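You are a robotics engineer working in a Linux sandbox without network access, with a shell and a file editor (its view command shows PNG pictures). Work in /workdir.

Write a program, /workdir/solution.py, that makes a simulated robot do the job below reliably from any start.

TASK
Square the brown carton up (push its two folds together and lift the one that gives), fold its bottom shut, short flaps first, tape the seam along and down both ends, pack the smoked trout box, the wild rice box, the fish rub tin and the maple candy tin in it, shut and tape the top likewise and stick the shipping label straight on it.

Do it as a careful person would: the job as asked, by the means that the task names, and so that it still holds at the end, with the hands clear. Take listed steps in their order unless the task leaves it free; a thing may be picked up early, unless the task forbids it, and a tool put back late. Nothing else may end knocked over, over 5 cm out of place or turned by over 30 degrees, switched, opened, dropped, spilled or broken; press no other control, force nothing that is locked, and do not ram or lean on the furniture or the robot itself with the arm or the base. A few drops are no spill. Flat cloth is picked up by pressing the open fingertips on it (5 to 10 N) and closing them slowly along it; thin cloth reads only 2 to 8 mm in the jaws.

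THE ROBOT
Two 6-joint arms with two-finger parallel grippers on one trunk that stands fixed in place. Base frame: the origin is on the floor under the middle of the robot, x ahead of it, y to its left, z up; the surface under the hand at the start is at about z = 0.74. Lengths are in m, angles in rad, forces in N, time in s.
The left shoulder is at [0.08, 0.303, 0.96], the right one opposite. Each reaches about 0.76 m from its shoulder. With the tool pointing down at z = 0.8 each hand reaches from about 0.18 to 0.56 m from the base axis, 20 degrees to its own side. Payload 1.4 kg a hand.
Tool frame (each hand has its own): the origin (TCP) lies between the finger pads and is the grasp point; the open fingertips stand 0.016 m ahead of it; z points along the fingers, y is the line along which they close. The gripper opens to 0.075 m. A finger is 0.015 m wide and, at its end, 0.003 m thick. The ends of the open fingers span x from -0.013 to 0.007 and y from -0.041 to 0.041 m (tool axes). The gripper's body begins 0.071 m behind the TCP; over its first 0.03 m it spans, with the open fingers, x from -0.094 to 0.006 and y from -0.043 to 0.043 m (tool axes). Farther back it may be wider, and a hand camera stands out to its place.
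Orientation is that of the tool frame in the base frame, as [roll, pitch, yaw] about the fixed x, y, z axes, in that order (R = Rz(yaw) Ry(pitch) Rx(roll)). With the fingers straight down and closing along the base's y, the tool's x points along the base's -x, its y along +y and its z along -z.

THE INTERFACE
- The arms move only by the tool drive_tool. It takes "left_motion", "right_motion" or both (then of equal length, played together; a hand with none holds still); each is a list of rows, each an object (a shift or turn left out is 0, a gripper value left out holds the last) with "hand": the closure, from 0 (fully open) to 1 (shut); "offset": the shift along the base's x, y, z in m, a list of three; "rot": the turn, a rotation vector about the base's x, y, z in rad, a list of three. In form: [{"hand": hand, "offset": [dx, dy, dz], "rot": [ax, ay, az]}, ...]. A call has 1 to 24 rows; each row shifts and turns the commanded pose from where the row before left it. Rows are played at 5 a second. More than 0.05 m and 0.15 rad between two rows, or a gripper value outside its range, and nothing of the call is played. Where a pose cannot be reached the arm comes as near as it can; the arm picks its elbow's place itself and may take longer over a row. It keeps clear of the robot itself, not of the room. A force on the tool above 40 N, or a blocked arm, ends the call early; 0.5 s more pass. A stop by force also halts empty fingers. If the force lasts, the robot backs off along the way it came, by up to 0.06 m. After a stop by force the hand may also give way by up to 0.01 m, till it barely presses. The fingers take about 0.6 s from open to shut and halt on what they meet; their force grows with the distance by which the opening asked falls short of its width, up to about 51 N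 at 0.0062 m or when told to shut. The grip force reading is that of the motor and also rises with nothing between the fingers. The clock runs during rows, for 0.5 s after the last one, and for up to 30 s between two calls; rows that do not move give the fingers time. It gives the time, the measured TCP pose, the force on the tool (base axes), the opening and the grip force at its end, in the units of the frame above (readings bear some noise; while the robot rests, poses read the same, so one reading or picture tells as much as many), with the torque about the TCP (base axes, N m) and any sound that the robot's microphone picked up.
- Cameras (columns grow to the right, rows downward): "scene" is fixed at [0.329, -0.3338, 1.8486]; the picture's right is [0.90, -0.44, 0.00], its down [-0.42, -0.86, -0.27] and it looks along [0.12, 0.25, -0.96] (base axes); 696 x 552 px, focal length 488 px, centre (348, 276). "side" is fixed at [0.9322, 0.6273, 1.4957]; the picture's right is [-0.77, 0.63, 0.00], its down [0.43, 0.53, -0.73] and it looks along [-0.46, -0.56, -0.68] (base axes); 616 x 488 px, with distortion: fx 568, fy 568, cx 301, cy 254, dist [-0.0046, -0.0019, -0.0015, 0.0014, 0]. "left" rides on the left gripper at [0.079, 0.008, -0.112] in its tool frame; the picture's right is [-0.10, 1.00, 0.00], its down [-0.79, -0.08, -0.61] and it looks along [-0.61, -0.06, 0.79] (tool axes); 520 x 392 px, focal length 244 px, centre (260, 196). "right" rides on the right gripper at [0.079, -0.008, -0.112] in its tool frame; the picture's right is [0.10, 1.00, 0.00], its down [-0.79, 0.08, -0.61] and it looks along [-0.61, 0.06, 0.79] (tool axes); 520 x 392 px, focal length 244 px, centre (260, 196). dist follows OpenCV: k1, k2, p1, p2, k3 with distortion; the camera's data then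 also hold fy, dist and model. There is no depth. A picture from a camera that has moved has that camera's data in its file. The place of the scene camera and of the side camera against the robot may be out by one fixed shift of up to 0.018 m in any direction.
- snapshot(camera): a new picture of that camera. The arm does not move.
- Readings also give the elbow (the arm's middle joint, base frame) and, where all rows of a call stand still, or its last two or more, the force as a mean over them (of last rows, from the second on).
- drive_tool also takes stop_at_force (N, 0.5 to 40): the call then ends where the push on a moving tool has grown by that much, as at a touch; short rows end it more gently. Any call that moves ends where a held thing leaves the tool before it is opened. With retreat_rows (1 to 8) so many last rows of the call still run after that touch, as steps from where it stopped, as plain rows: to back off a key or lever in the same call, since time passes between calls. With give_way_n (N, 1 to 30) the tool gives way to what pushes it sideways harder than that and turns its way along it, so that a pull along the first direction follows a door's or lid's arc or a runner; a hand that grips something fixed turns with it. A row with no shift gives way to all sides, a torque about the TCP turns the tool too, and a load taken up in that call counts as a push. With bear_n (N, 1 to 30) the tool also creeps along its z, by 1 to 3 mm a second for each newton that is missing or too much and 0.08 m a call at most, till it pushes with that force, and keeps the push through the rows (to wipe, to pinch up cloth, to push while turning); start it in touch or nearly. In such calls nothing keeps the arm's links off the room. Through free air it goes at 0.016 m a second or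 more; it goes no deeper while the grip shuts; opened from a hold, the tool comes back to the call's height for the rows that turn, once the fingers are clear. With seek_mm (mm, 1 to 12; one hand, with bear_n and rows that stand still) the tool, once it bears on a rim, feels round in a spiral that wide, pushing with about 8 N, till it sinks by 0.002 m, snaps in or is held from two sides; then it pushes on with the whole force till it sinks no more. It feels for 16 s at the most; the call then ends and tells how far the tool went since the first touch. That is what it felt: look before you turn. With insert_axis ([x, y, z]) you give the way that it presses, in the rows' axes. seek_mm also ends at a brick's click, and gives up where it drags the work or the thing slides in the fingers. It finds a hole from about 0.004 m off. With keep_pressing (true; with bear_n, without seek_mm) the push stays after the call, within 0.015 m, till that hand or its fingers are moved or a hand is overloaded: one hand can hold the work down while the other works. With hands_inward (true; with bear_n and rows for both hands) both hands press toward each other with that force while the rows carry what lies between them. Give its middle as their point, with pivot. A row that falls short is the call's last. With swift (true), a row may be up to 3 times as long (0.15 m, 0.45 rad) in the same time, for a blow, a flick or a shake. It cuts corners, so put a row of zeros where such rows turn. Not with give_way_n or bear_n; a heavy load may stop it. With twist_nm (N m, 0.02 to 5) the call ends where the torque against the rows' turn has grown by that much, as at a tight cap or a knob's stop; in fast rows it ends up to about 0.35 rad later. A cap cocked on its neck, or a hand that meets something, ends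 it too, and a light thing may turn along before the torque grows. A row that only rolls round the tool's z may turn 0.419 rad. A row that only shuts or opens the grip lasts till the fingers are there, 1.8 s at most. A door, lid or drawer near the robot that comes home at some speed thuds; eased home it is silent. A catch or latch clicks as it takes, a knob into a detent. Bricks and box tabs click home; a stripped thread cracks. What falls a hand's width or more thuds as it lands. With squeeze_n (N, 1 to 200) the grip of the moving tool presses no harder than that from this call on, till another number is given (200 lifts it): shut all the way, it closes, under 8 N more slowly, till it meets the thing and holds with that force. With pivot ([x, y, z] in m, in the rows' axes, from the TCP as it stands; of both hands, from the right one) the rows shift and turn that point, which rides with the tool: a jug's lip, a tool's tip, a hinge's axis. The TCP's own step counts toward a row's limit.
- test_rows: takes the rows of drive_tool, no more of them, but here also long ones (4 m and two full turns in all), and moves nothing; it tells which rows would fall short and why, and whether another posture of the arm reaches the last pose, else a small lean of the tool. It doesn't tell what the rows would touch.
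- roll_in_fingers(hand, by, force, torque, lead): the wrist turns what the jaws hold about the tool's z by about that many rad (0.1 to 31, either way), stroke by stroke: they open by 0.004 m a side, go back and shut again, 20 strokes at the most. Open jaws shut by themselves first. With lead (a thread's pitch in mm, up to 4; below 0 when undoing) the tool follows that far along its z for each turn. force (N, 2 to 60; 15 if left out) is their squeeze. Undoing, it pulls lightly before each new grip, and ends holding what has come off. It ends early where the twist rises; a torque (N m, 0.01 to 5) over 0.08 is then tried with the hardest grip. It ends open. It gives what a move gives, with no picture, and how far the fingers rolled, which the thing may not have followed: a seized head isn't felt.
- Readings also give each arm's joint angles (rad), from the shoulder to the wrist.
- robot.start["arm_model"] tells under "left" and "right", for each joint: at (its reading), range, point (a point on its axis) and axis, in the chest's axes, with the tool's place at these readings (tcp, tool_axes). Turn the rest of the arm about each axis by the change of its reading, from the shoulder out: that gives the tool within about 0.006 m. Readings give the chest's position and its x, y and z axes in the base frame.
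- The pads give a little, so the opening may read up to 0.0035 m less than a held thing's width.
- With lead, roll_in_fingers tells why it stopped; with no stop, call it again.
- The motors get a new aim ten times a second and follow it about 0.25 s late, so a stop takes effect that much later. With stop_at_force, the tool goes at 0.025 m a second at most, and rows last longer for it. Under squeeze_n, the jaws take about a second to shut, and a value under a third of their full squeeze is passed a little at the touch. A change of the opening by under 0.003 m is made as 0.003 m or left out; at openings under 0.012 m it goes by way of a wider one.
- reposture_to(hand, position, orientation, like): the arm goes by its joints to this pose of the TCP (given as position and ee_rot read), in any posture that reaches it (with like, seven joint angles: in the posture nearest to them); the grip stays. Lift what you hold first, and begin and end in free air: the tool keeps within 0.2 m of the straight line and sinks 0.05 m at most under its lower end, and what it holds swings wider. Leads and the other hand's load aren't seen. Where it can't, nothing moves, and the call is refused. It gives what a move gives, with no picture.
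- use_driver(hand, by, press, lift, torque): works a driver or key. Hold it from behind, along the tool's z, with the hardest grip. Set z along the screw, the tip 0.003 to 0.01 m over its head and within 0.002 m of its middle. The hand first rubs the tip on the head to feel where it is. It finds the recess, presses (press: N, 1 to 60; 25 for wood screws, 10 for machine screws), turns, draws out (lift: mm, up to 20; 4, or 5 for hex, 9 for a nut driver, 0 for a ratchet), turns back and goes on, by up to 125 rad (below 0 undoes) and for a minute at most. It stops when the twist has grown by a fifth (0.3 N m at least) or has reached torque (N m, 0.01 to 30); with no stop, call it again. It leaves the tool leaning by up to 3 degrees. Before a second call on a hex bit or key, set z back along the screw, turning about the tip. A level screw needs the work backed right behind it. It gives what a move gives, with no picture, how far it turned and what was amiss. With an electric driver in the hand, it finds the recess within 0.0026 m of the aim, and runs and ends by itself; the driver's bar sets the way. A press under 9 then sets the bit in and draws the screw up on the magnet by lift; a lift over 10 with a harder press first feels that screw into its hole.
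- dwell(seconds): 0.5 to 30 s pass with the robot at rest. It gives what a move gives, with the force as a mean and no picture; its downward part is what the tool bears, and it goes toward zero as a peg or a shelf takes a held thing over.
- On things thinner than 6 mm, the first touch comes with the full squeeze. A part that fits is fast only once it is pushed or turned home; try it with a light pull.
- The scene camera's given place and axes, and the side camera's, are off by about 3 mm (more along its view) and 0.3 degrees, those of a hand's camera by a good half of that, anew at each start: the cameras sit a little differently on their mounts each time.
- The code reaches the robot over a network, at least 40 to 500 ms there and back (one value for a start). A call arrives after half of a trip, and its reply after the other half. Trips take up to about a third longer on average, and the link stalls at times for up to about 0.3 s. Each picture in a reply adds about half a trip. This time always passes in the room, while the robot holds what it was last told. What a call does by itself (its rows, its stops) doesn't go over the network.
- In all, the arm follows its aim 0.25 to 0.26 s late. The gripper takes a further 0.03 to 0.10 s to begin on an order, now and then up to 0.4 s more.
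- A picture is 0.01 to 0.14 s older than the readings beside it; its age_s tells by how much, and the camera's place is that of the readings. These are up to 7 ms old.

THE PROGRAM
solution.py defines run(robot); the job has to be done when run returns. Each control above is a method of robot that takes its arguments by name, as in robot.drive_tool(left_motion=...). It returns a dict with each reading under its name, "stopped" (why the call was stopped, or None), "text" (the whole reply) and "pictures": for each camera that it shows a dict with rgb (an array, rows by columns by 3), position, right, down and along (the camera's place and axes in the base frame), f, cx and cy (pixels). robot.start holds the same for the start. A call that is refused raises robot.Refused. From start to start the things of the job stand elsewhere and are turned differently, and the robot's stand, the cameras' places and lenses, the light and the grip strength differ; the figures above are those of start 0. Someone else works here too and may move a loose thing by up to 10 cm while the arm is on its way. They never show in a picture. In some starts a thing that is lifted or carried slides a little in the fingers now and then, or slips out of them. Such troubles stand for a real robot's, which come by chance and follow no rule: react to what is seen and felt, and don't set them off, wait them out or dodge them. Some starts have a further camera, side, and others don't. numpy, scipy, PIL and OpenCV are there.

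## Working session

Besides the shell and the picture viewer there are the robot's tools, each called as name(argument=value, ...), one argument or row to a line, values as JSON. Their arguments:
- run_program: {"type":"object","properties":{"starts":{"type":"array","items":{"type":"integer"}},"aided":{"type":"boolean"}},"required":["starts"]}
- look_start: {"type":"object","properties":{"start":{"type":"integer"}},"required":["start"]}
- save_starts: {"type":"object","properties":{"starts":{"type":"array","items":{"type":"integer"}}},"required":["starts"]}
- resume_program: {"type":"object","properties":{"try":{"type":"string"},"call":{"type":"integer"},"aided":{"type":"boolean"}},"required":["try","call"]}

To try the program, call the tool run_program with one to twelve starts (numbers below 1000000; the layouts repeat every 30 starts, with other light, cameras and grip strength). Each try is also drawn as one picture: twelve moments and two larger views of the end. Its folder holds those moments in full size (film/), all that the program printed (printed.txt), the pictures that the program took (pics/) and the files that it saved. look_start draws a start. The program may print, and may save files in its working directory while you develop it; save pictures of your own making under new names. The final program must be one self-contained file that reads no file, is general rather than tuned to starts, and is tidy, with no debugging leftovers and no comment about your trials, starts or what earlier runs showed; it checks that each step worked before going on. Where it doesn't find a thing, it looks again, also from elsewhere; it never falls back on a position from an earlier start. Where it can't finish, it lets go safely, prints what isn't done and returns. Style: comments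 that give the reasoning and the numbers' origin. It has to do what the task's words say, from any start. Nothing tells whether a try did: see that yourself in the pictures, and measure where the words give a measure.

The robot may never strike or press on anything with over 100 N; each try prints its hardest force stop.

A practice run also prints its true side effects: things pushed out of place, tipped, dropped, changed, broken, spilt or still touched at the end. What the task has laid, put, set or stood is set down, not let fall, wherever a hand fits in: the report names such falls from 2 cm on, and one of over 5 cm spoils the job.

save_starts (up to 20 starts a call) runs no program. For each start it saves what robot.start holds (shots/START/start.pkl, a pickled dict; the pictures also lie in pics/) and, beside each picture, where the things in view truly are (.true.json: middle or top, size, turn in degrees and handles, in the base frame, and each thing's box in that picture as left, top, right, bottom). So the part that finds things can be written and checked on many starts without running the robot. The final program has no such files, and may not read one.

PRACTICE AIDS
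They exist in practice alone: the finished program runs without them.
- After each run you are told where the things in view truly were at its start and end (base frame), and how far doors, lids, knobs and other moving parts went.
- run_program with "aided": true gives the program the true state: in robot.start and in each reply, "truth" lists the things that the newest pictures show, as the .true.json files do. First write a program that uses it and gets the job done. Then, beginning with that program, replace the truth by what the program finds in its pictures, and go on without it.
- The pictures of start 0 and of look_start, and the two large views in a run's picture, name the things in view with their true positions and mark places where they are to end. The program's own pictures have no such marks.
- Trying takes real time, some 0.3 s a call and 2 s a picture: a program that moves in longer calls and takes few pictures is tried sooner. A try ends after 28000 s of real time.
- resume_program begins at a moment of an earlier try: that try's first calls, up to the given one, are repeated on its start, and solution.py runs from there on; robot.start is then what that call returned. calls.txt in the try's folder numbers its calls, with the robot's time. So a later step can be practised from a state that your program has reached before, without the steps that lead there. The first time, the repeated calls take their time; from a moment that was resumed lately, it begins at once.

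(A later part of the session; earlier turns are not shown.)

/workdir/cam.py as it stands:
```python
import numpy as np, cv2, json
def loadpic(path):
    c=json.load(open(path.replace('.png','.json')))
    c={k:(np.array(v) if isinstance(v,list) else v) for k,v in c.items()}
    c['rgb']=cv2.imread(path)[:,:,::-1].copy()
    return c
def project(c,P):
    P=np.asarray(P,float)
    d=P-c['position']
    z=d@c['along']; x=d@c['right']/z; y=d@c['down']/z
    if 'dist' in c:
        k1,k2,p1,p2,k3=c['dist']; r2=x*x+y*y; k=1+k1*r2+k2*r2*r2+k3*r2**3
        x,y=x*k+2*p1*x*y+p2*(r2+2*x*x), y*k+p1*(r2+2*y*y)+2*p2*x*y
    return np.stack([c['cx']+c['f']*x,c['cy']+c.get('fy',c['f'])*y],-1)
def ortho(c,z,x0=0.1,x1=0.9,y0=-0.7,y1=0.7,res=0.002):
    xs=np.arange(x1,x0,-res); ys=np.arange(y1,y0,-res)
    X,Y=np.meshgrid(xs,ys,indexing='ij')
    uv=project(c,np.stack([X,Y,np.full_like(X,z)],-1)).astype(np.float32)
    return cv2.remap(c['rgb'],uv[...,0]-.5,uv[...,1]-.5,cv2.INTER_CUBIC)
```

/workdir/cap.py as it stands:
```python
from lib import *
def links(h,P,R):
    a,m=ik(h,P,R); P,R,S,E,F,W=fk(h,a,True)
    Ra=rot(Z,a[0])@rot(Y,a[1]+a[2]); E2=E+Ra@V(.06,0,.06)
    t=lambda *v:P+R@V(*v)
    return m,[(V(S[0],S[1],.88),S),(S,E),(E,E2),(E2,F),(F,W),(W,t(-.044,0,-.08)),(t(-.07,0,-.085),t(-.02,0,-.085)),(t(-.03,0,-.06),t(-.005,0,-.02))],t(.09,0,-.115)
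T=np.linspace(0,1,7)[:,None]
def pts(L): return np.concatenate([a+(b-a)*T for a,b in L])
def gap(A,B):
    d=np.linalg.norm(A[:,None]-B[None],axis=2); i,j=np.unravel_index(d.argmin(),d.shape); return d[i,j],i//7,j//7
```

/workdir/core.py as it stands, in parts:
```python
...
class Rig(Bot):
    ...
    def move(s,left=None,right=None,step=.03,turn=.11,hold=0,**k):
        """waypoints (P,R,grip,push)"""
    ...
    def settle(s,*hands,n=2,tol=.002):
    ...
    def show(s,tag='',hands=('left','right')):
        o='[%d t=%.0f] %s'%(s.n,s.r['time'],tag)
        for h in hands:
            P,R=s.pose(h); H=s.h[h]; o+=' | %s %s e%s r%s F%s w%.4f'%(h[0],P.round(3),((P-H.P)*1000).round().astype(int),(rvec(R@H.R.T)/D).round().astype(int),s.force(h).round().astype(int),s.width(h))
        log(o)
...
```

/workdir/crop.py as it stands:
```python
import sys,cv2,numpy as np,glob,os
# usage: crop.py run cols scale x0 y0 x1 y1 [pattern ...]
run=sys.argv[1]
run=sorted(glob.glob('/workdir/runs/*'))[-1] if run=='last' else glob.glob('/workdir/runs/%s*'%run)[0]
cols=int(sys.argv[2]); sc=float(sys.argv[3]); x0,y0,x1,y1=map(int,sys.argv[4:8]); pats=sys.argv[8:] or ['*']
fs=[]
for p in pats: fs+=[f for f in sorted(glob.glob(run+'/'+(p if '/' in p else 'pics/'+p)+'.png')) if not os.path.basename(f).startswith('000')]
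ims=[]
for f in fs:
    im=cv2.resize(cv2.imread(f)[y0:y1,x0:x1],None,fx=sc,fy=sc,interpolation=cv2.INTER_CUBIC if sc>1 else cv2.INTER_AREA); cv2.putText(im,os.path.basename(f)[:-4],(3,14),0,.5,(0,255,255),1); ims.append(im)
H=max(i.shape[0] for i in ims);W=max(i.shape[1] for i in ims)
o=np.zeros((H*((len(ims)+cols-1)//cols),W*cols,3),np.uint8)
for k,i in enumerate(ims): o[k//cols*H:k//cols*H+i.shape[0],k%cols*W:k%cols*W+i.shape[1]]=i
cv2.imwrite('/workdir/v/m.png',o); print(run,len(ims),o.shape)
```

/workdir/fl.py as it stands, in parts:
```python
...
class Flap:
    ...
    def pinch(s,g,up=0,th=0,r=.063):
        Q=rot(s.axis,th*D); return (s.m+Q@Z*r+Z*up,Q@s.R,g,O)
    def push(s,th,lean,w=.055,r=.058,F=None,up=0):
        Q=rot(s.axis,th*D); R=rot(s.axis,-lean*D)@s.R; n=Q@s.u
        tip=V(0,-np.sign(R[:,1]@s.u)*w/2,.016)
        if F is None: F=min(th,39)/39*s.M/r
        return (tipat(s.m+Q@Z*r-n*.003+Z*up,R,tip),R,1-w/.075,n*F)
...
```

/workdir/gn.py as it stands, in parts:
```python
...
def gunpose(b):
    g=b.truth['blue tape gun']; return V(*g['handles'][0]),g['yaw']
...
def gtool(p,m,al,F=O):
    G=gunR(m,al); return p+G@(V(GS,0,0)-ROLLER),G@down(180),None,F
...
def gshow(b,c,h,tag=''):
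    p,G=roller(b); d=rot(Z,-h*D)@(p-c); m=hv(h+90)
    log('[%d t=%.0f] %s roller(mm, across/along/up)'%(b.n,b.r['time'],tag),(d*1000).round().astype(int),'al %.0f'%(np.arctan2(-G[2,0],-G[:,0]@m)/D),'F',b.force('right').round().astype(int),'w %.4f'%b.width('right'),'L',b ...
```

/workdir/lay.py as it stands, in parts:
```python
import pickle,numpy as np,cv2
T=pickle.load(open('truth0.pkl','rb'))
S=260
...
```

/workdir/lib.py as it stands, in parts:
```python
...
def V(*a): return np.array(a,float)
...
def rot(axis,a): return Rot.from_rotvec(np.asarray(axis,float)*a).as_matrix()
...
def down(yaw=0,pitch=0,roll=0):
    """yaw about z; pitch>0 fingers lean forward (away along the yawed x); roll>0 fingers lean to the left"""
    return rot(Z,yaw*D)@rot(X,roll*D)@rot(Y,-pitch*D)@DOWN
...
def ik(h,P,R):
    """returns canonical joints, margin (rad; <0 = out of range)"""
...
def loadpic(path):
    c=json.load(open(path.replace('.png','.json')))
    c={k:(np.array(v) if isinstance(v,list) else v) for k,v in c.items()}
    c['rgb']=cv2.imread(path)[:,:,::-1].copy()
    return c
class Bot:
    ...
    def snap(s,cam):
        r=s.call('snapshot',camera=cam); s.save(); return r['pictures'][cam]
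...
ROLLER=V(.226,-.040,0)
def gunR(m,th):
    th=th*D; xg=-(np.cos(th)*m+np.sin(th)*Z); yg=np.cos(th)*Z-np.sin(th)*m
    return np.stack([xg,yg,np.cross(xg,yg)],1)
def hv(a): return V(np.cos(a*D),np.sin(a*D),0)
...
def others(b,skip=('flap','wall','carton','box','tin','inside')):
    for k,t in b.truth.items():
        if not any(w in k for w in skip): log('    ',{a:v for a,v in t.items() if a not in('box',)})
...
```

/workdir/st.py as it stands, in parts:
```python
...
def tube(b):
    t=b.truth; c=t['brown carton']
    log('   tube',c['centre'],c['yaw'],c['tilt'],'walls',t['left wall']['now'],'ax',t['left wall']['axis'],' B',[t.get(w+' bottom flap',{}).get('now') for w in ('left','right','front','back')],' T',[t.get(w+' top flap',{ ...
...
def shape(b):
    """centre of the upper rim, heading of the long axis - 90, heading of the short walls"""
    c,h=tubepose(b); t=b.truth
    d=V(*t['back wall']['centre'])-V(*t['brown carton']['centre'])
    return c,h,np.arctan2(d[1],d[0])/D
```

View /workdir/v/m.png

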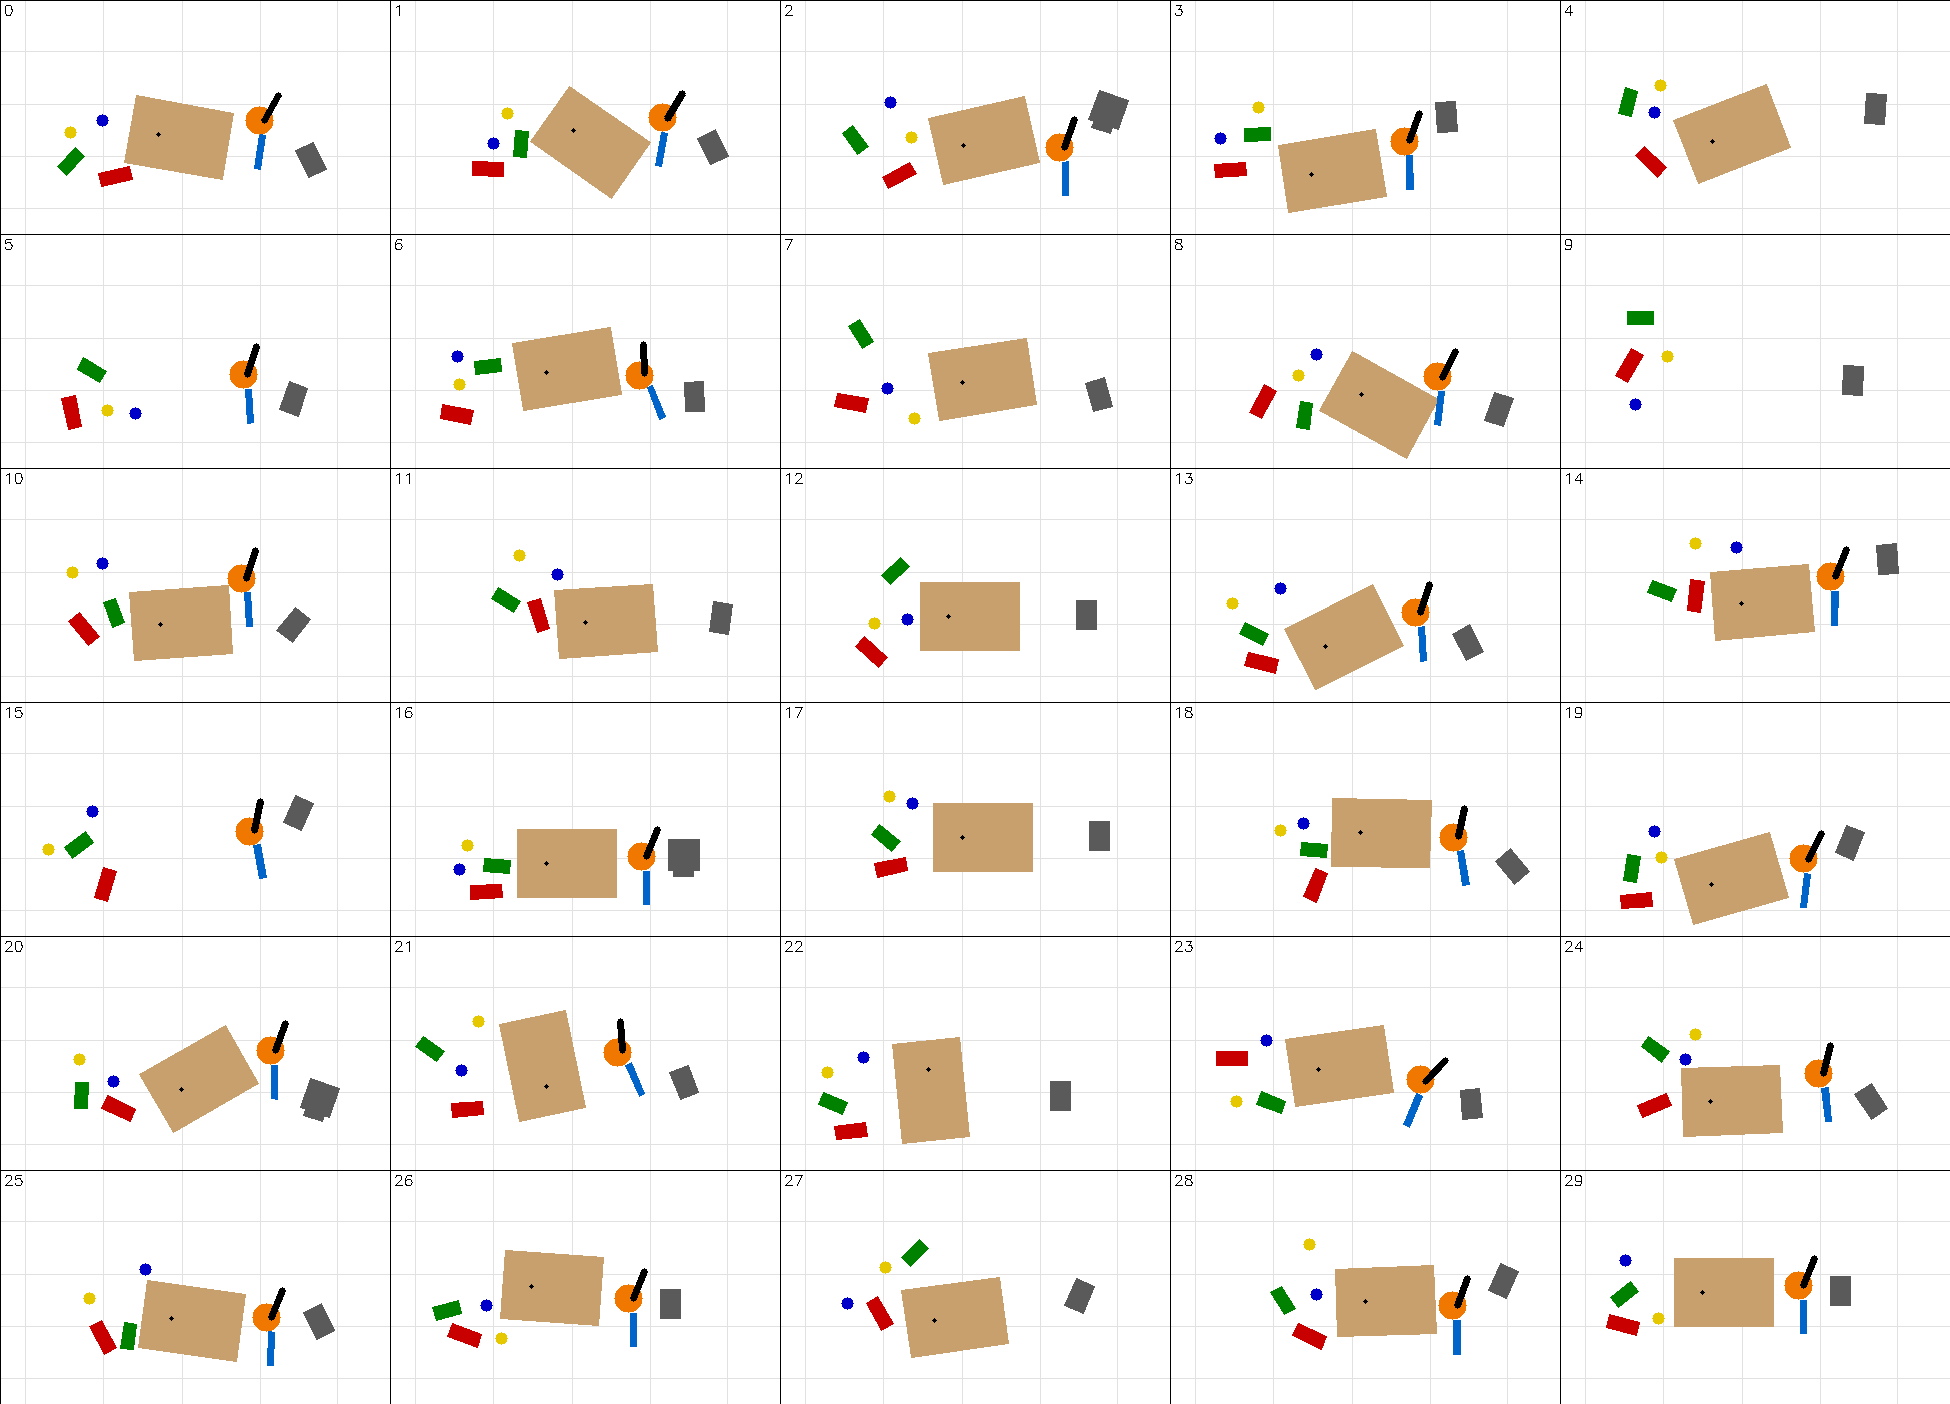

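View /workdir/v/a.png

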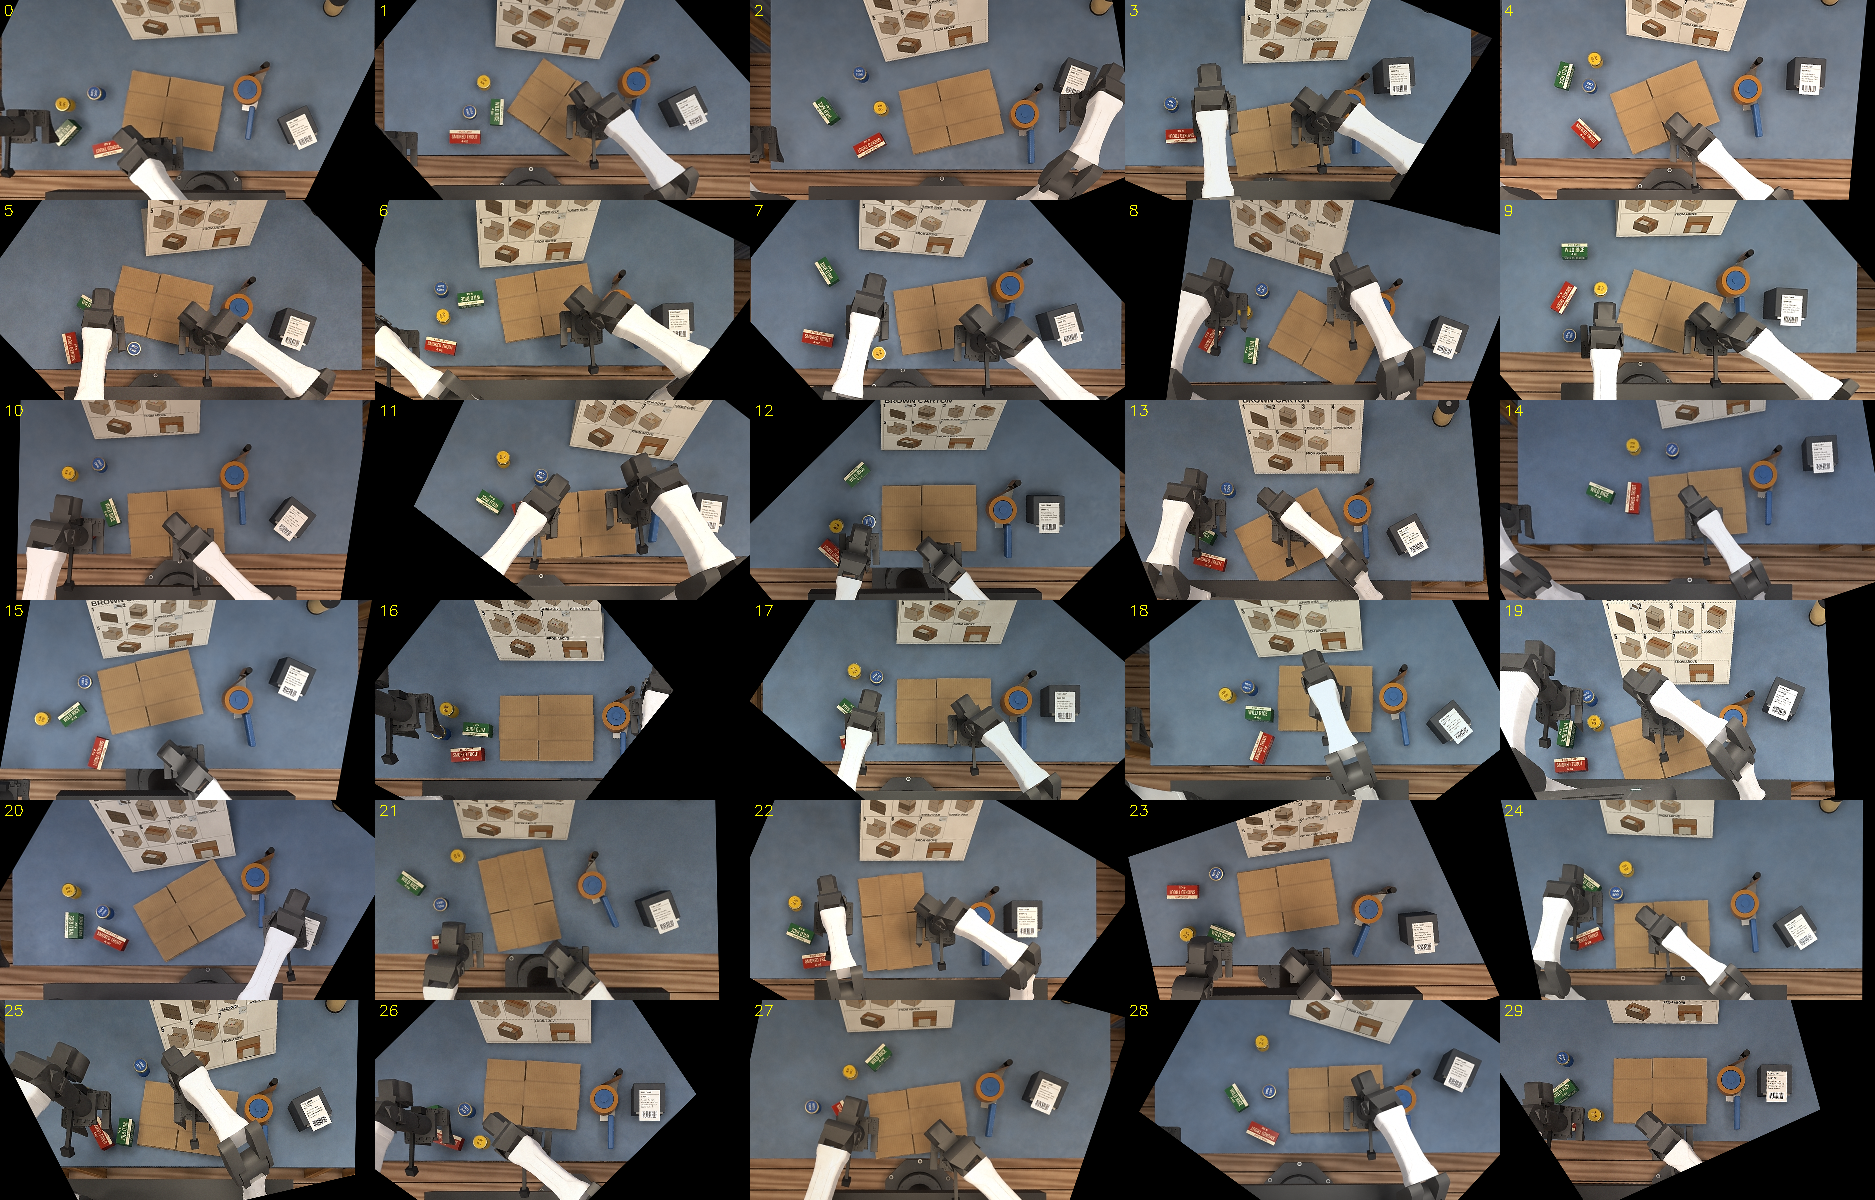

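```bash
cd /workdir && cat > stage.py <<'E'
from lib import *
import cam
T=pickle.load(open('truth0.pkl','rb'))
def edge(s):
    c=cam.loadpic('shots/%d/pics/000_scene.png'%s); im=cam.ortho(c,.74,.1,.5,-.7,.6,.004).astype(float)
    blue=(im[...,2]>im[...,0]*1.15)&(im[...,2]>50)
    f=blue.mean(1); i=np.nonzero(f>.12)[0].max(); return .5-.004*i
def rectd(p,c,yaw,hx,hy):
    d=(p-c[:2])@rot(Z,yaw*D)[:2,:2]; q=np.abs(d)-[hx,hy]; return np.linalg.norm(np.maximum(q,0),axis=-1)+np.minimum(q.max(-1),0)
GUN=V([-.055,0,.014],[-.02,0,.014],[.02,0,.014],[.06,0,.02],[.121,.019,.056],[.19,-.02,.025],[.226,-.035,.025])
HANDF=V([.05-.06,0,.055],[.05,0,.05],[.05+.1,0,.02])
for s in range(30):
    t={k['name']:k for k in (T[s] if isinstance(T[s],list) else T[s].values())}
    L=t.get('shipping label')
    if not L: print(s,'no label'); continue
    lc=V(*L['centre']); ly=L['yaw']; fc=lc+hv(ly+90)*.026; e=edge(s); best=[]
    for yaw in list(range(-120,-20,5))+list(range(15,120,5)):
        G=rot(Z,yaw*D)[:2,:2]
        for x in np.arange(.2,.6,.01):
            for y in np.arange(-.66,-.1,.01):
                p=GUN[:,:2]@G.T+[x,y]; r=GUN[:,2]; q=HANDF[:,:2]@G.T+[x,y]
                a=min((rectd(p,fc,ly,.06,.06)-r).min(),(rectd(p,lc,ly,.038,.057)-r).min(),(rectd(q[1],fc,ly,.06,.075)-.035))
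                if a<.012: continue
                b=min((rectd(p,V(.455,-.11),5,.085,.115)-r).min(),(rectd(q,V(.455,-.11),5,.085,.115)-HANDF[:,2]).min())-.01
                c=min((rectd(p,V(.42,.02),0,.13,.19)-r).min(),(rectd(p,V(.41,-.2),0,.04,.035)-r).min())
                d=min(p[4,0]-e-.02,p[4,1]+.62)
                m=min(a,b,c,d)
                if m<.012: continue
                P=V(x,y,.769)+hv(yaw)*.05
                k=min(ik('right',P+Z*z,down(yaw+f))[1] for f in (0,180) for z in (0,.1))
                if k>.05: best.append((round(min(m,.04)+min(k,.2)*.05,3),round(m,3),round(k,2),yaw,round(x,2),round(y,2)))
    best.sort(reverse=True); print(s,'edge %.2f'%e,fc[:2].round(2),ly,len(best),[tuple(map(float,b[1:])) for b in best[:1]],'neg' ,[tuple(map(float,b[1:])) for b in best if b[3]<0][:1],flush=True)
E
timeout 570 ./py stage.py
```

```text
0 edge 0.22 [ 0.41 -0.49] -65.0 1275 [(0.054, 0.21, 35.0, 0.21, -0.43)] neg [(0.044, 0.42, -70.0, 0.23, -0.19)]
1 edge 0.28 [ 0.46 -0.53] -64.0 1143 [(0.057, 0.29, 45.0, 0.29, -0.46)] neg [(0.036, 0.29, -80.0, 0.3, -0.3)]
2 edge 0.23 [ 0.58 -0.56] -110.0 8219 [(0.11, 0.51, 50.0, 0.3, -0.52)] neg [(0.095, 0.53, -120.0, 0.39, -0.4)]
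3 edge 0.24 [ 0.58 -0.36] -86.0 6731 [(0.094, 0.22, 20.0, 0.25, -0.58)] neg [(0.092, 0.22, -95.0, 0.35, -0.4)]
4 edge 0.27 [ 0.61 -0.51] -94.0 6561 [(0.092, 0.58, 60.0, 0.34, -0.53)] neg [(0.086, 0.34, -100.0, 0.38, -0.4)]
5 edge 0.40 [ 0.39 -0.44] -109.0 557 [(0.038, 0.14, -100.0, 0.56, -0.33)] neg [(0.038, 0.14, -100.0, 0.56, -0.33)]
6 edge 0.24 [ 0.4  -0.47] -88.0 568 [(0.034, 0.23, 40.0, 0.22, -0.42)] neg [(0.04, 0.05, -90.0, 0.55, -0.34)]
7 edge 0.23 [ 0.41 -0.52] -74.0 1534 [(0.056, 0.22, 35.0, 0.22, -0.44)] neg [(0.044, 0.43, -70.0, 0.24, -0.2)]
8 edge 0.18 [ 0.35 -0.57] -110.0 3783 [(0.067, 0.33, -70.0, 0.21, -0.2)] neg [(0.067, 0.33, -70.0, 0.21, -0.2)]
9 edge 0.30 [ 0.46 -0.43] -93.0 446 [(0.042, 0.46, 35.0, 0.27, -0.66)] neg [(0.021, 0.43, -65.0, 0.27, -0.21)]
10 edge 0.29 [ 0.42 -0.45] -128.0 155 [(0.033, 0.33, 20.0, 0.24, -0.64)] neg [(0.022, 0.08, -70.0, 0.52, -0.32)]
11 edge 0.28 [ 0.45 -0.58] -98.0 1888 [(0.062, 0.29, 45.0, 0.29, -0.46)] neg [(0.039, 0.25, -80.0, 0.3, -0.31)]
12 edge 0.23 [ 0.46 -0.48] -90.0 2306 [(0.058, 0.28, 40.0, 0.23, -0.44)] neg [(0.051, 0.37, -70.0, 0.25, -0.25)]
13 edge 0.18 [ 0.35 -0.43] -62.0 2325 [(0.055, 0.2, -100.0, 0.54, -0.37)] neg [(0.055, 0.2, -100.0, 0.54, -0.37)]
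14 edge 0.33 [ 0.67 -0.56] -86.0 6641 [(0.111, 0.35, 50.0, 0.4, -0.52)] neg [(0.091, 0.2, -90.0, 0.42, -0.4)]
15 edge 0.23 [ 0.6  -0.46] -114.0 7563 [(0.096, 0.56, -120.0, 0.39, -0.41)] neg [(0.096, 0.56, -120.0, 0.39, -0.41)]
16 edge 0.19 [ 0.41 -0.43] -90.0 1925 [(0.057, 0.36, -75.0, 0.22, -0.18)] neg [(0.057, 0.36, -75.0, 0.22, -0.18)]
17 edge 0.26 [ 0.51 -0.53] -90.0 3480 [(0.074, 0.32, 45.0, 0.29, -0.47)] neg [(0.05, 0.24, -80.0, 0.29, -0.31)]
18 edge 0.24 [ 0.39 -0.6 ] -50.0 3641 [(0.082, 0.21, 35.0, 0.26, -0.47)] neg [(0.055, 0.19, -60.0, 0.25, -0.25)]
19 edge 0.18 [ 0.48 -0.43] -112.0 4511 [(0.078, 0.29, -100.0, 0.28, -0.38)] neg [(0.078, 0.29, -100.0, 0.28, -0.38)]
20 edge 0.24 [ 0.38 -0.53] -109.0 1198 [(0.045, 0.19, -80.0, 0.51, -0.35)] neg [(0.045, 0.19, -80.0, 0.51, -0.35)]
21 edge 0.29 [ 0.46 -0.42] -69.0 473 [(0.04, 0.48, 35.0, 0.26, -0.66)] neg [(0.024, 0.14, -95.0, 0.33, -0.42)]
22 edge 0.20 [ 0.41 -0.38] -90.0 2744 [(0.067, 0.58, 30.0, 0.2, -0.63)] neg [(0.044, 0.35, -80.0, 0.22, -0.15)]
23 edge 0.24 [ 0.38 -0.46] -85.0 820 [(0.044, 0.2, -90.0, 0.53, -0.35)] neg [(0.044, 0.2, -90.0, 0.53, -0.35)]
24 edge 0.23 [ 0.39 -0.48] -57.0 963 [(0.046, 0.27, 40.0, 0.22, -0.43)] neg [(0.041, 0.18, -80.0, 0.52, -0.34)]
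25 edge 0.24 [ 0.44 -0.52] -64.0 2273 [(0.064, 0.29, 40.0, 0.24, -0.45)] neg [(0.049, 0.4, -65.0, 0.24, -0.22)]
26 edge 0.26 [ 0.51 -0.38] -90.0 3182 [(0.078, 0.34, 25.0, 0.26, -0.61)] neg [(0.066, 0.21, -95.0, 0.34, -0.4)]
27 edge 0.28 [ 0.54 -0.46] -113.0 2968 [(0.061, 0.24, -100.0, 0.36, -0.43)] neg [(0.061, 0.24, -100.0, 0.36, -0.43)]
28 edge 0.29 [ 0.6  -0.59] -114.0 6863 [(0.108, 0.22, 40.0, 0.34, -0.5)] neg [(0.082, 0.44, -120.0, 0.44, -0.39)]
29 edge 0.34 [ 0.56 -0.38] -90.0 1499 [(0.068, 0.21, 25.0, 0.33, -0.62)] neg [(0.051, 0.21, -90.0, 0.4, -0.39)]
```

```bash
cd /workdir
cat > s4.py <<'E'
from cap import *
import itertools
GS=.05
def gt(p,m,al,be=0):
    G=gunR(m,al); return p+G@(V(GS,0,0)-ROLLER),G@rot(Y,-be*D)@down(180),G
def camp(P,R): return P+V([-.01,0,-.135],[.04,0,-.13],[.087,0,-.122])@R.T
def body(P,R): return P+V([-.08,.03,-.085],[-.08,-.03,-.085],[0,.03,-.07],[0,-.03,-.07],[0,0,0],[-.02,0,-.04])@R.T
def dist(A,B): return np.linalg.norm(A[:,None]-B[None],axis=2).min()
for top in (.924,.845):
 for cx,cy,h in ((.455,-.11,0),(.455,-.11,10),(.455,-.08,10),(.42,-.10,15),(.48,-.10,5)):
  c=V(cx,cy,top); m=hv(h+90); u=hv(h); res=[]
  for al in (0,8,15):
    rs=[]
    for p in (c+m*.10+Z*.012,c+m*.122+Z*.012,c+m*.122-Z*.045):
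        P,R,G=gt(p,m,al); mg,L,_=links('right',P,R); rs.append((mg,pts(L),camp(P,R),body(P,R),p+G@(V(.121,.019,0)-ROLLER),p))
    if min(r[0] for r in rs)<0: res.append((-1,al,'ik',round(min(r[0] for r in rs),2))); continue
    best=[]
    for s,yaw,pit,rl in itertools.product((-.04,-.01,.02,.05),(-90,-65,-40,-15,10),(0,15,25,35,45),(-25,0,25)):
        R=down(yaw,pit,rl); P=c+m*s+Z*.014; mg,L,_=links('left',P,R)
        if mg<.03: continue
        A=pts(L); cm=camp(P,R); bd=body(P,R)
        if cm[:,2].min()<top+.025: continue
        g=min(gap(A,r[1])[0] for r in rs)
        k=min(min(dist(cm,r[2])-.04,dist(cm,r[1])-.055,dist(A,r[2])-.055,dist(bd,r[4][None])-.075,dist(cm,r[4][None])-.075,dist(A,r[4][None])-.09) for r in rs)
        best.append((round(min(g-.125,k),3),al,s,yaw,pit,rl,round(g,3),round(k,3),round(mg,2),round(min(r[0] for r in rs),2)))
    best.sort(reverse=True); res+=best[:1]
  print(top,cx,cy,h); [print('    ',tuple(float(x) if not isinstance(x,str) else x for x in r)) for r in res]
E
timeout 570 ./py s4.py
```

```text
0.924 0.455 -0.11 0
     (0.029, 0.0, 0.02, 10.0, 25.0, -25.0, 0.154, 0.038, 0.69, 0.37)
     (0.016, 8.0, 0.02, 10.0, 25.0, -25.0, 0.141, 0.026, 0.69, 0.38)
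     (0.004, 15.0, 0.02, 10.0, 25.0, -25.0, 0.129, 0.015, 0.69, 0.38)
0.924 0.455 -0.11 10
     (0.026, 0.0, 0.02, -15.0, 45.0, -25.0, 0.151, 0.039, 1.1, 0.47)
     (0.017, 8.0, 0.02, -15.0, 45.0, -25.0, 0.142, 0.025, 1.1, 0.48)
     (0.007, 15.0, 0.02, -15.0, 45.0, -25.0, 0.132, 0.012, 1.1, 0.49)
0.924 0.455 -0.08 10
     (0.023, 0.0, 0.02, -15.0, 45.0, -25.0, 0.148, 0.039, 1.21, 0.45)
     (0.016, 8.0, 0.02, -15.0, 45.0, -25.0, 0.141, 0.025, 1.21, 0.46)
     (0.009, 15.0, 0.02, -15.0, 45.0, -25.0, 0.134, 0.012, 1.21, 0.47)
0.924 0.42 -0.1 15
     (0.003, 0.0, 0.05, -15.0, 45.0, -25.0, 0.128, 0.01, 1.16, 0.45)
     (-0.003, 8.0, 0.05, 10.0, 45.0, -25.0, 0.122, -0.002, 1.02, 0.46)
     (-0.006, 15.0, 0.05, -40.0, 45.0, 0.0, 0.119, 0.006, 1.23, 0.47)
0.924 0.48 -0.1 5
     (0.034, 0.0, 0.02, -15.0, 35.0, -25.0, 0.159, 0.046, 0.77, 0.46)
     (0.023, 8.0, 0.02, -15.0, 35.0, -25.0, 0.148, 0.031, 0.77, 0.46)
     (0.012, 15.0, 0.02, -15.0, 35.0, -25.0, 0.137, 0.017, 0.77, 0.47)
0.845 0.455 -0.11 0
     (0.044, 0.0, 0.02, -15.0, 25.0, -25.0, 0.169, 0.052, 0.78, 0.26)
     (0.032, 8.0, 0.02, -15.0, 25.0, -25.0, 0.157, 0.037, 0.78, 0.38)
     (0.022, 15.0, 0.02, -15.0, 25.0, -25.0, 0.147, 0.023, 0.78, 0.38)
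0.845 0.455 -0.11 10
     (0.044, 0.0, 0.02, -15.0, 25.0, -25.0, 0.169, 0.049, 0.8, 0.47)
     (0.031, 8.0, 0.02, 10.0, 25.0, -25.0, 0.156, 0.034, 0.92, 0.48)
     (0.024, 15.0, 0.02, 10.0, 25.0, -25.0, 0.149, 0.024, 0.92, 0.49)
0.845 0.455 -0.08 10
     (0.042, 0.0, 0.02, 10.0, 25.0, -25.0, 0.167, 0.046, 1.05, 0.45)
     (0.033, 8.0, 0.02, 10.0, 25.0, -25.0, 0.158, 0.034, 1.05, 0.46)
     (0.022, 15.0, 0.02, 10.0, 25.0, -25.0, 0.147, 0.024, 1.05, 0.47)
0.845 0.42 -0.1 15
     (0.013, 0.0, 0.05, 10.0, 35.0, 0.0, 0.138, 0.052, 0.79, 0.38)
     (0.017, 8.0, 0.02, -15.0, 45.0, -25.0, 0.142, 0.019, 1.15, 0.4)
     (0.009, 15.0, 0.02, 10.0, 35.0, -25.0, 0.134, 0.02, 1.01, 0.41)
0.845 0.48 -0.1 5
     (0.041, 0.0, 0.02, -15.0, 25.0, -25.0, 0.166, 0.05, 0.68, 0.35)
     (0.029, 8.0, 0.02, -15.0, 35.0, -25.0, 0.154, 0.031, 0.96, 0.46)
     (0.019, 15.0, 0.02, 10.0, 25.0, -25.0, 0.144, 0.019, 0.83, 0.47)
```

```bash
cd /workdir
sed -i 's/^GS=.03/GS=.05/' gn.py && cat > solution.py <<'E'
import sys; sys.path.insert(0,'/workdir')
from gn import *
def run(robot):
  try:
    b=Rig(robot,'/workdir/runs/057_start0/state_084.pkl')
    c,h,_=shape(b); log(c,h)
    N=Flap(c,h,'near','left',.06,45)
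    F=Flap(c,h,'far','right',.06,35)
    def p(f,th,ln,w,r,N): 
        P,Q,g,_=f.push(th,ln,w=w,r=r,F=0); n=rot(f.axis,min(th+5,90)*D)@f.u
        return P,Q,g,n*N
    b.move(right=[p(F,90,ln,w,.062,12) for w,ln in ((.04,0),(.025,-3),(.012,-8),(0,-15))],left=[(None,None,None,O)],step=.006); b.show('shut'); tube(b)
    b.move(left=[N.pinch(.55,r=.066)],step=.015); b.settle('left'); b.move(left=[N.pinch(1,r=.066)]); b.show('pinch'); tube(b)
    for th in (15,30,45,58):
        P,Q,g,_=N.pinch(1,0,th,r=.066)
        b.move(left=[(P,Q,g,-Z*2)],step=.012)
    b.show(th); tube(b)
    N.m=N.m-hv(h+90)*.011
    for k in ((58,-52,.01,.056,9),(62,-38,.025,.058,11),(72,-22,.04,.06,11),(85,-8,.05,.06,11),(90,0,.055,.06,18)):
        b.move(left=[p(N,*k)],step=.012); b.show(k[0]); tube(b)
    b.move(right=[(None,None,None,O),(b.h['right'].P+V(-.02,-.03,.04),down(60,30),None),(V(.40,-.33,.98),down(0,15),0)]); b.show('away'); tube(b)
    b.snap('scene')
    H,yaw=gunpose(b); log(H,yaw)
    P=H+hv(yaw)*.02; R=down(yaw,10)
    b.move(right=[(P+Z*.1,R,.3),(P+Z*.06,R,.3)]); b.settle('right'); b.move(right=[(P,R,.3)]); b.move(right=[(None,None,1)]); b.show('grab',['right'])
    b.h['right'].carry=(4.2,V(-.09,0,0))
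    b.move(right=[(P+Z*.03,None),(P+V(-.03,-.02,.11),None)],step=.015)
    H,yaw=V(.24,-.22,.769),-72; P=H+hv(yaw)*.02; R=down(yaw,10)
    b.move(right=[(P+Z*.12,R),(P+Z*.03,R)],step=.025); b.settle('right'); b.move(right=[(P,R)],step=.012)
    b.h['right'].carry=(0,O); b.move(right=[(P,R)]); b.move(right=[(None,None,.3)]); b.move(right=[(P+Z*.17,R)]); b.snap('scene'); others(b); tube(b)
    H,yaw=gunpose(b); P=H+hv(yaw)*GS; R=down(yaw+180)
    b.move(right=[(P+Z*.17+Y*-.04,down(20)),(P+Z*.17,R),(P+Z*.06,R)],step=.04,turn=.14); b.settle('right'); b.move(right=[(P,R,.3)]); b.move(right=[(None,None,1)]); b.show('grab',['right'])
    b.h['right'].carry=(4.2,V(.06,0,0)); b.h['right'].at=V(.176,.04,0)
    b.move(right=[(P+Z*.16,None)],step=.02)
    c,h,_=shape(b); c[2]=.924; m=hv(h+90); log(c,h)
    b.move(right=[gtool(c-m*.32-Z*.02-X*.04,m,60),gtool(c-m*.15-Z*.055,m,120)],step=.03,turn=.1); b.settle('right'); gshow(b,c,h,'pre'); b.snap('side'); b.snap('scene'); others(b); tube(b)
  except Exception:
    import traceback; log(traceback.format_exc()[-300:])
E
```

```text
(no output)
```

resume_program(
  try="057_start0",
  call=84,
  aided=true,
)

```text
start 0: the program ran to its end; ended at 229 s after 42 calls; force stops 0; side effects: post carton is still touched; post carton left bottom is still touched; post carton front bottom is still touched; post gun is still touched; picture: runs/058_start0/film.png
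truly, at the start (base frame, m): brown carton middle [0.484, 0.089, 0.742], turned -100.0 degrees; smoked trout box middle [0.32, 0.256, 0.754], turned 103.0 degrees; brown carton inside top [0.441, 0.097, 0.823], turned -100.0 degrees; wild rice box middle [0.38, 0.427, 0.758], turned 137.0 degrees; fish rub tin middle [0.491, 0.428, 0.759], turned 173.0 degrees; maple candy tin middle [0.535, 0.306, 0.759], turned -6.0 degrees; shipping label middle [0.385, -0.496, 0.815], turned -65.0 degrees; brown carton back bottom flap middle [0.366, -0.052, 0.751], turned to 0.0 degrees (shut 90.0, open 0.0); brown carton back wall middle [0.456, -0.068, 0.751], turned to 178.0 degrees (shut 90.0, open 0.0); brown carton front bottom flap middle [0.395, 0.105, 0.742], turned to 0.0 degrees (shut 90.0, open 0.0); brown carton left bottom flap middle [0.404, 0.134, 0.748], turned to 0.0 degrees (shut 90.0, open 0.0); brown carton left wall middle [0.49, 0.119, 0.748], turned to 2.0 degrees (shut 90.0, open 0.0); brown carton back top flap middle [0.546, -0.084, 0.751], turned to 0.0 degrees (shut 90.0, open 0.0); brown carton front top flap middle [0.574, 0.073, 0.742], turned to 0.0 degrees (shut 90.0, open 0.0); brown carton left top flap middle [0.576, 0.104, 0.748], turned to 0.0 degrees (shut 90.0, open 0.0); blue tape gun middle [0.51, -0.295, 0.769], turned -8.0 degrees
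truly, at the end (base frame, m): brown carton middle [0.399, -0.118, 0.871], turned -103.0 degrees; smoked trout box middle [0.32, 0.256, 0.754], turned 103.0 degrees; brown carton inside top [0.479, -0.136, 0.916], turned -103.0 degrees; wild rice box middle [0.38, 0.427, 0.758], turned 137.0 degrees; fish rub tin middle [0.491, 0.428, 0.759], turned 173.0 degrees; maple candy tin middle [0.535, 0.306, 0.759], turned -6.0 degrees; shipping label middle [0.385, -0.496, 0.815], turned -65.0 degrees; brown carton left bottom flap middle [0.497, -0.062, 0.905], turned to 108.3 degrees (shut 90.0, open 0.0); blue tape gun middle [0.413, -0.394, 0.96], turned 73.0 degrees; brown carton left wall middle [0.504, -0.024, 0.871], turned to 92.3 degrees (shut 90.0, open 0.0); brown carton front bottom flap middle [0.403, -0.119, 0.962], turned to 6.0 degrees (shut 90.0, open 0.0); brown carton back bottom flap middle [0.53, -0.141, 0.949], turned to 47.8 degrees (shut 90.0, open 0.0); brown carton left top flap middle [0.504, -0.024, 0.784], turned to -0.0 degrees (shut 90.0, open 0.0); brown carton right bottom flap middle [0.462, -0.202, 0.918], turned to 90.9 degrees (shut 90.0, open 0.0); brown carton back wall middle [0.56, -0.148, 0.871], turned to 87.7 degrees (shut 90.0, open 0.0); brown carton front top flap middle [0.396, -0.117, 0.78], turned to -3.9 degrees (shut 90.0, open 0.0)
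truly, parts that move: brown carton back bottom flap turns from 90 (shut) to 0 (open) degrees: 0 at the start, -2.3 to 90.4 on the way, 47.8 at the end; brown carton back wall turns from 90 (shut) to 0 (open) degrees: 178 at the start, 87.3 to 178 on the way, 87.7 at the end; brown carton front bottom flap turns from 90 (shut) to 0 (open) degrees: 0 at the start, -2.9 to 26.4 on the way, 6 at the end; brown carton left bottom flap turns from 90 (shut) to 0 (open) degrees: 0 at the start, 0 to 109 on the way, 108.3 at the end; brown carton left wall turns from 90 (shut) to 0 (open) degrees: 2 at the start, 2 to 92.7 on the way, 92.3 at the end; brown carton back top flap turns from 90 (shut) to 0 (open) degrees: 0 at the start, 0 to 2.8 on the way, 2.7 at the end; brown carton front top flap turns from 90 (shut) to 0 (open) degrees: 0 at the start, -5.2 to 0.7 on the way, -3.9 at the end; brown carton left top flap turns from 90 (shut) to 0 (open) degrees: 0 at the start, 0 to 0 on the way, -0 at the end
```

```bash
cd /workdir && ./l 240; python3 crop.py last 2 1 0 0 696 552 '*side' '*scene'
```

```text
/workdir/runs/058_start0
[ 0.4525 -0.1215  0.9215] -3.3363367022133303
[85 t=158] shut | l [ 0.383 -0.04   0.926] e[5 1 0] r[ 0 -1  0] F[-1  1  0] w0.0345 | r [ 0.451 -0.188  0.933] e[-12   3  -4] r[1 3 0] F[ 2  0 12] w0.0000 ## [0.375, -0.121, 0.871] -92.0 90 walls 90.8   B [91.7, 91.2, 0.8, 90.4]
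[89 t=163] pinch | l [ 0.379 -0.056  0.986] e[ 3  1 -2] r[0 0 0] F[ 1 -1  0] w0.0029 | r [ 0.452 -0.189  0.933] e[-12   3  -4] r[1 3 0] F[ 0  0 12] w0.0000 ## [0.375, -0.12, 0.871] -92.0 90 walls 90.7   B [90.0, 91.0, -2.9, 90.3]
  !! ik left -0.37977313408549174
  !! ik left -0.7451887821902656
  !! ik left -1.0467161111042096
[93 t=169] 58 | l [ 0.426 -0.066  0.977] e[-5 -6 20] r[-20 -27   4] F[-6  1 20] w0.0038 | r [ 0.46  -0.195  0.933] e[-3 -3 -4] r[-1  1 -1] F[ 2 -1 12] w0.0000 ## [0.381, -0.119, 0.871] -100.0 90 walls 92.3   B [90.0, 91.0, 26.4, 90.3]
  !! ik left -1.0223143161078911
[94 t=171] 58 | l [ 0.427 -0.062  0.949] e[-7 -2 -8] r[-18 -21   2] F[ 0  1 13] w0.0104 | r [ 0.462 -0.196  0.932] e[-1 -5 -5] r[-2  0 -1] F[1 0 9] w0.0000 ## [0.389, -0.116, 0.871] -103.0 90 walls 92.3   B [90.0, 91.0, 25.0, 90.3]
  !! ik left -0.8732131585183145
[95 t=172] 62 | l [ 0.429 -0.049  0.942] e[-13  11 -10] r[ -7 -11   0] F[-4  5 11] w0.0258 | r [ 0.463 -0.197  0.932] e[ 0 -5 -5] r[-2  0 -1] F[3 0 9] w0.0000 ## [0.39, -0.116, 0.871] -103.0 90 walls 92.3   B [92.5, 91.0, 22.5, 90.4]
  !! ik left -0.6252026468465384
[96 t=174] 72 | l [ 0.433 -0.041  0.931] e[-22  20 -15] r[2 2 0] F[-2  4  9] w0.0409 | r [ 0.465 -0.198  0.932] e[ 1 -7 -5] r[-2  0 -1] F[3 0 7] w0.0000 ## [0.394, -0.117, 0.871] -104.0 90 walls 92.3   B [104.7, 91.0, 18.9, 90.4]
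  !! ik left -0.336070556278276
[97 t=175] 85 | l [ 0.45  -0.053  0.938] e[-11   9   1] r[2 3 0] F[-1  3 12] w0.0502 | r [ 0.465 -0.198  0.932] e[ 1 -7 -5] r[-2  0 -1] F[ 1 -1 10] w0.0000 ## [0.395, -0.116, 0.871] -105.0 90 walls 92.3   B [109.0, 91.0, 8.0, 90.4]
[98 t=177] 90 | l [ 0.444 -0.046  0.931] e[-19  15  -5] r[2 6 0] F[-3  5 18] w0.0554 | r [ 0.465 -0.198  0.932] e[ 1 -7 -5] r[-2  0 -1] F[ 1  0 11] w0.0000 ## [0.394, -0.116, 0.871] -105.0 90 walls 92.3   B [105.1, 91.0, 4.5, 90.4]
[99 t=182] away | l [ 0.442 -0.042  0.922] e[-21  20 -14] r[4 7 1] F[-2  5 16] w0.0554 | r [ 0.399 -0.332  0.98 ] e[-1 -2  0] r[0 0 0] F[-2 -1  0] w0.0751 ## [0.4, -0.117, 0.871] -103.0 90 walls 89.5   B [107.7, 90.9, 4.9, 47.8]
[ 0.415 -0.299  0.769] -8.0
[104 t=189] grab | r [ 0.436 -0.306  0.769] e[ 1 -4  0] r[-1  0 -1] F[ 1 -1  2] w0.0220
     {'name': 'shipping label', 'centre': [0.385, -0.496, 0.815], 'size': [0.076, 0.114, 0.0], 'yaw': -65.0, 'tilt': 0, 'foot_top_z': [0.814, 0.816]}
     {'name': 'blue tape gun', 'centre': [0.289, -0.313, 0.769], 'size': [0.307, 0.125, 0.058], 'yaw': -70.0, 'tilt': 0, 'foot_top_z': [0.74, 0.798], 'handles': [[0.241, -0.231, 0.769]]}
     {'name': 'label feeder', 'centre': [0.409, -0.485, 0.777], 'size': [0.12, 0.118, 0.075], 'yaw': -65.0, 'tilt': 0, 'foot_top_z': [0.74, 0.815]} ## [0.398, -0.117, 0.871] -103.0 90 walls 92.3   B [108.1, 90.9, 5.9, 47.8]
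[119 t=215] grab | r [ 0.256 -0.278  0.769] e[-2  0  0] r[0 0 0] F[ 0 -2  1] w0.0217
[ 0.479  -0.1325  0.924 ] -12.975331777662248
[124 t=228] pre roller(mm, across/along/up) [   2 -151  -53] al 120 F [ 3 -1 -5] w 0.0217 L [ 0.441 -0.041  0.921]
     {'name': 'shipping label', 'centre': [0.385, -0.496, 0.815], 'size': [0.076, 0.114, 0.0], 'yaw': -65.0, 'tilt': 0, 'foot_top_z': [0.814, 0.816]}
     {'name': 'blue tape gun', 'centre': [0.413, -0.394, 0.96], 'size': [0.307, 0.125, 0.058], 'yaw': 73.0, 'tilt': 92, 'foot_top_z': [0.794, 1.126], 'handles': [[0.404, -0.421, 1.051]]}
     {'name': 'label feeder', 'centre': [0.409, -0.485, 0.777], 'size': [0.12, 0.118, 0.075], 'yaw': -65.0, 'tilt': 0, 'foot_top_z': [0.74, 0.815]} ## [0.399, -0.118, 0.871] -103.0 90 walls 92.3   B [108.3, 90.9, 6.0, 47.8]
/workdir/runs/058_start0 4 (1104, 1392, 3)
```

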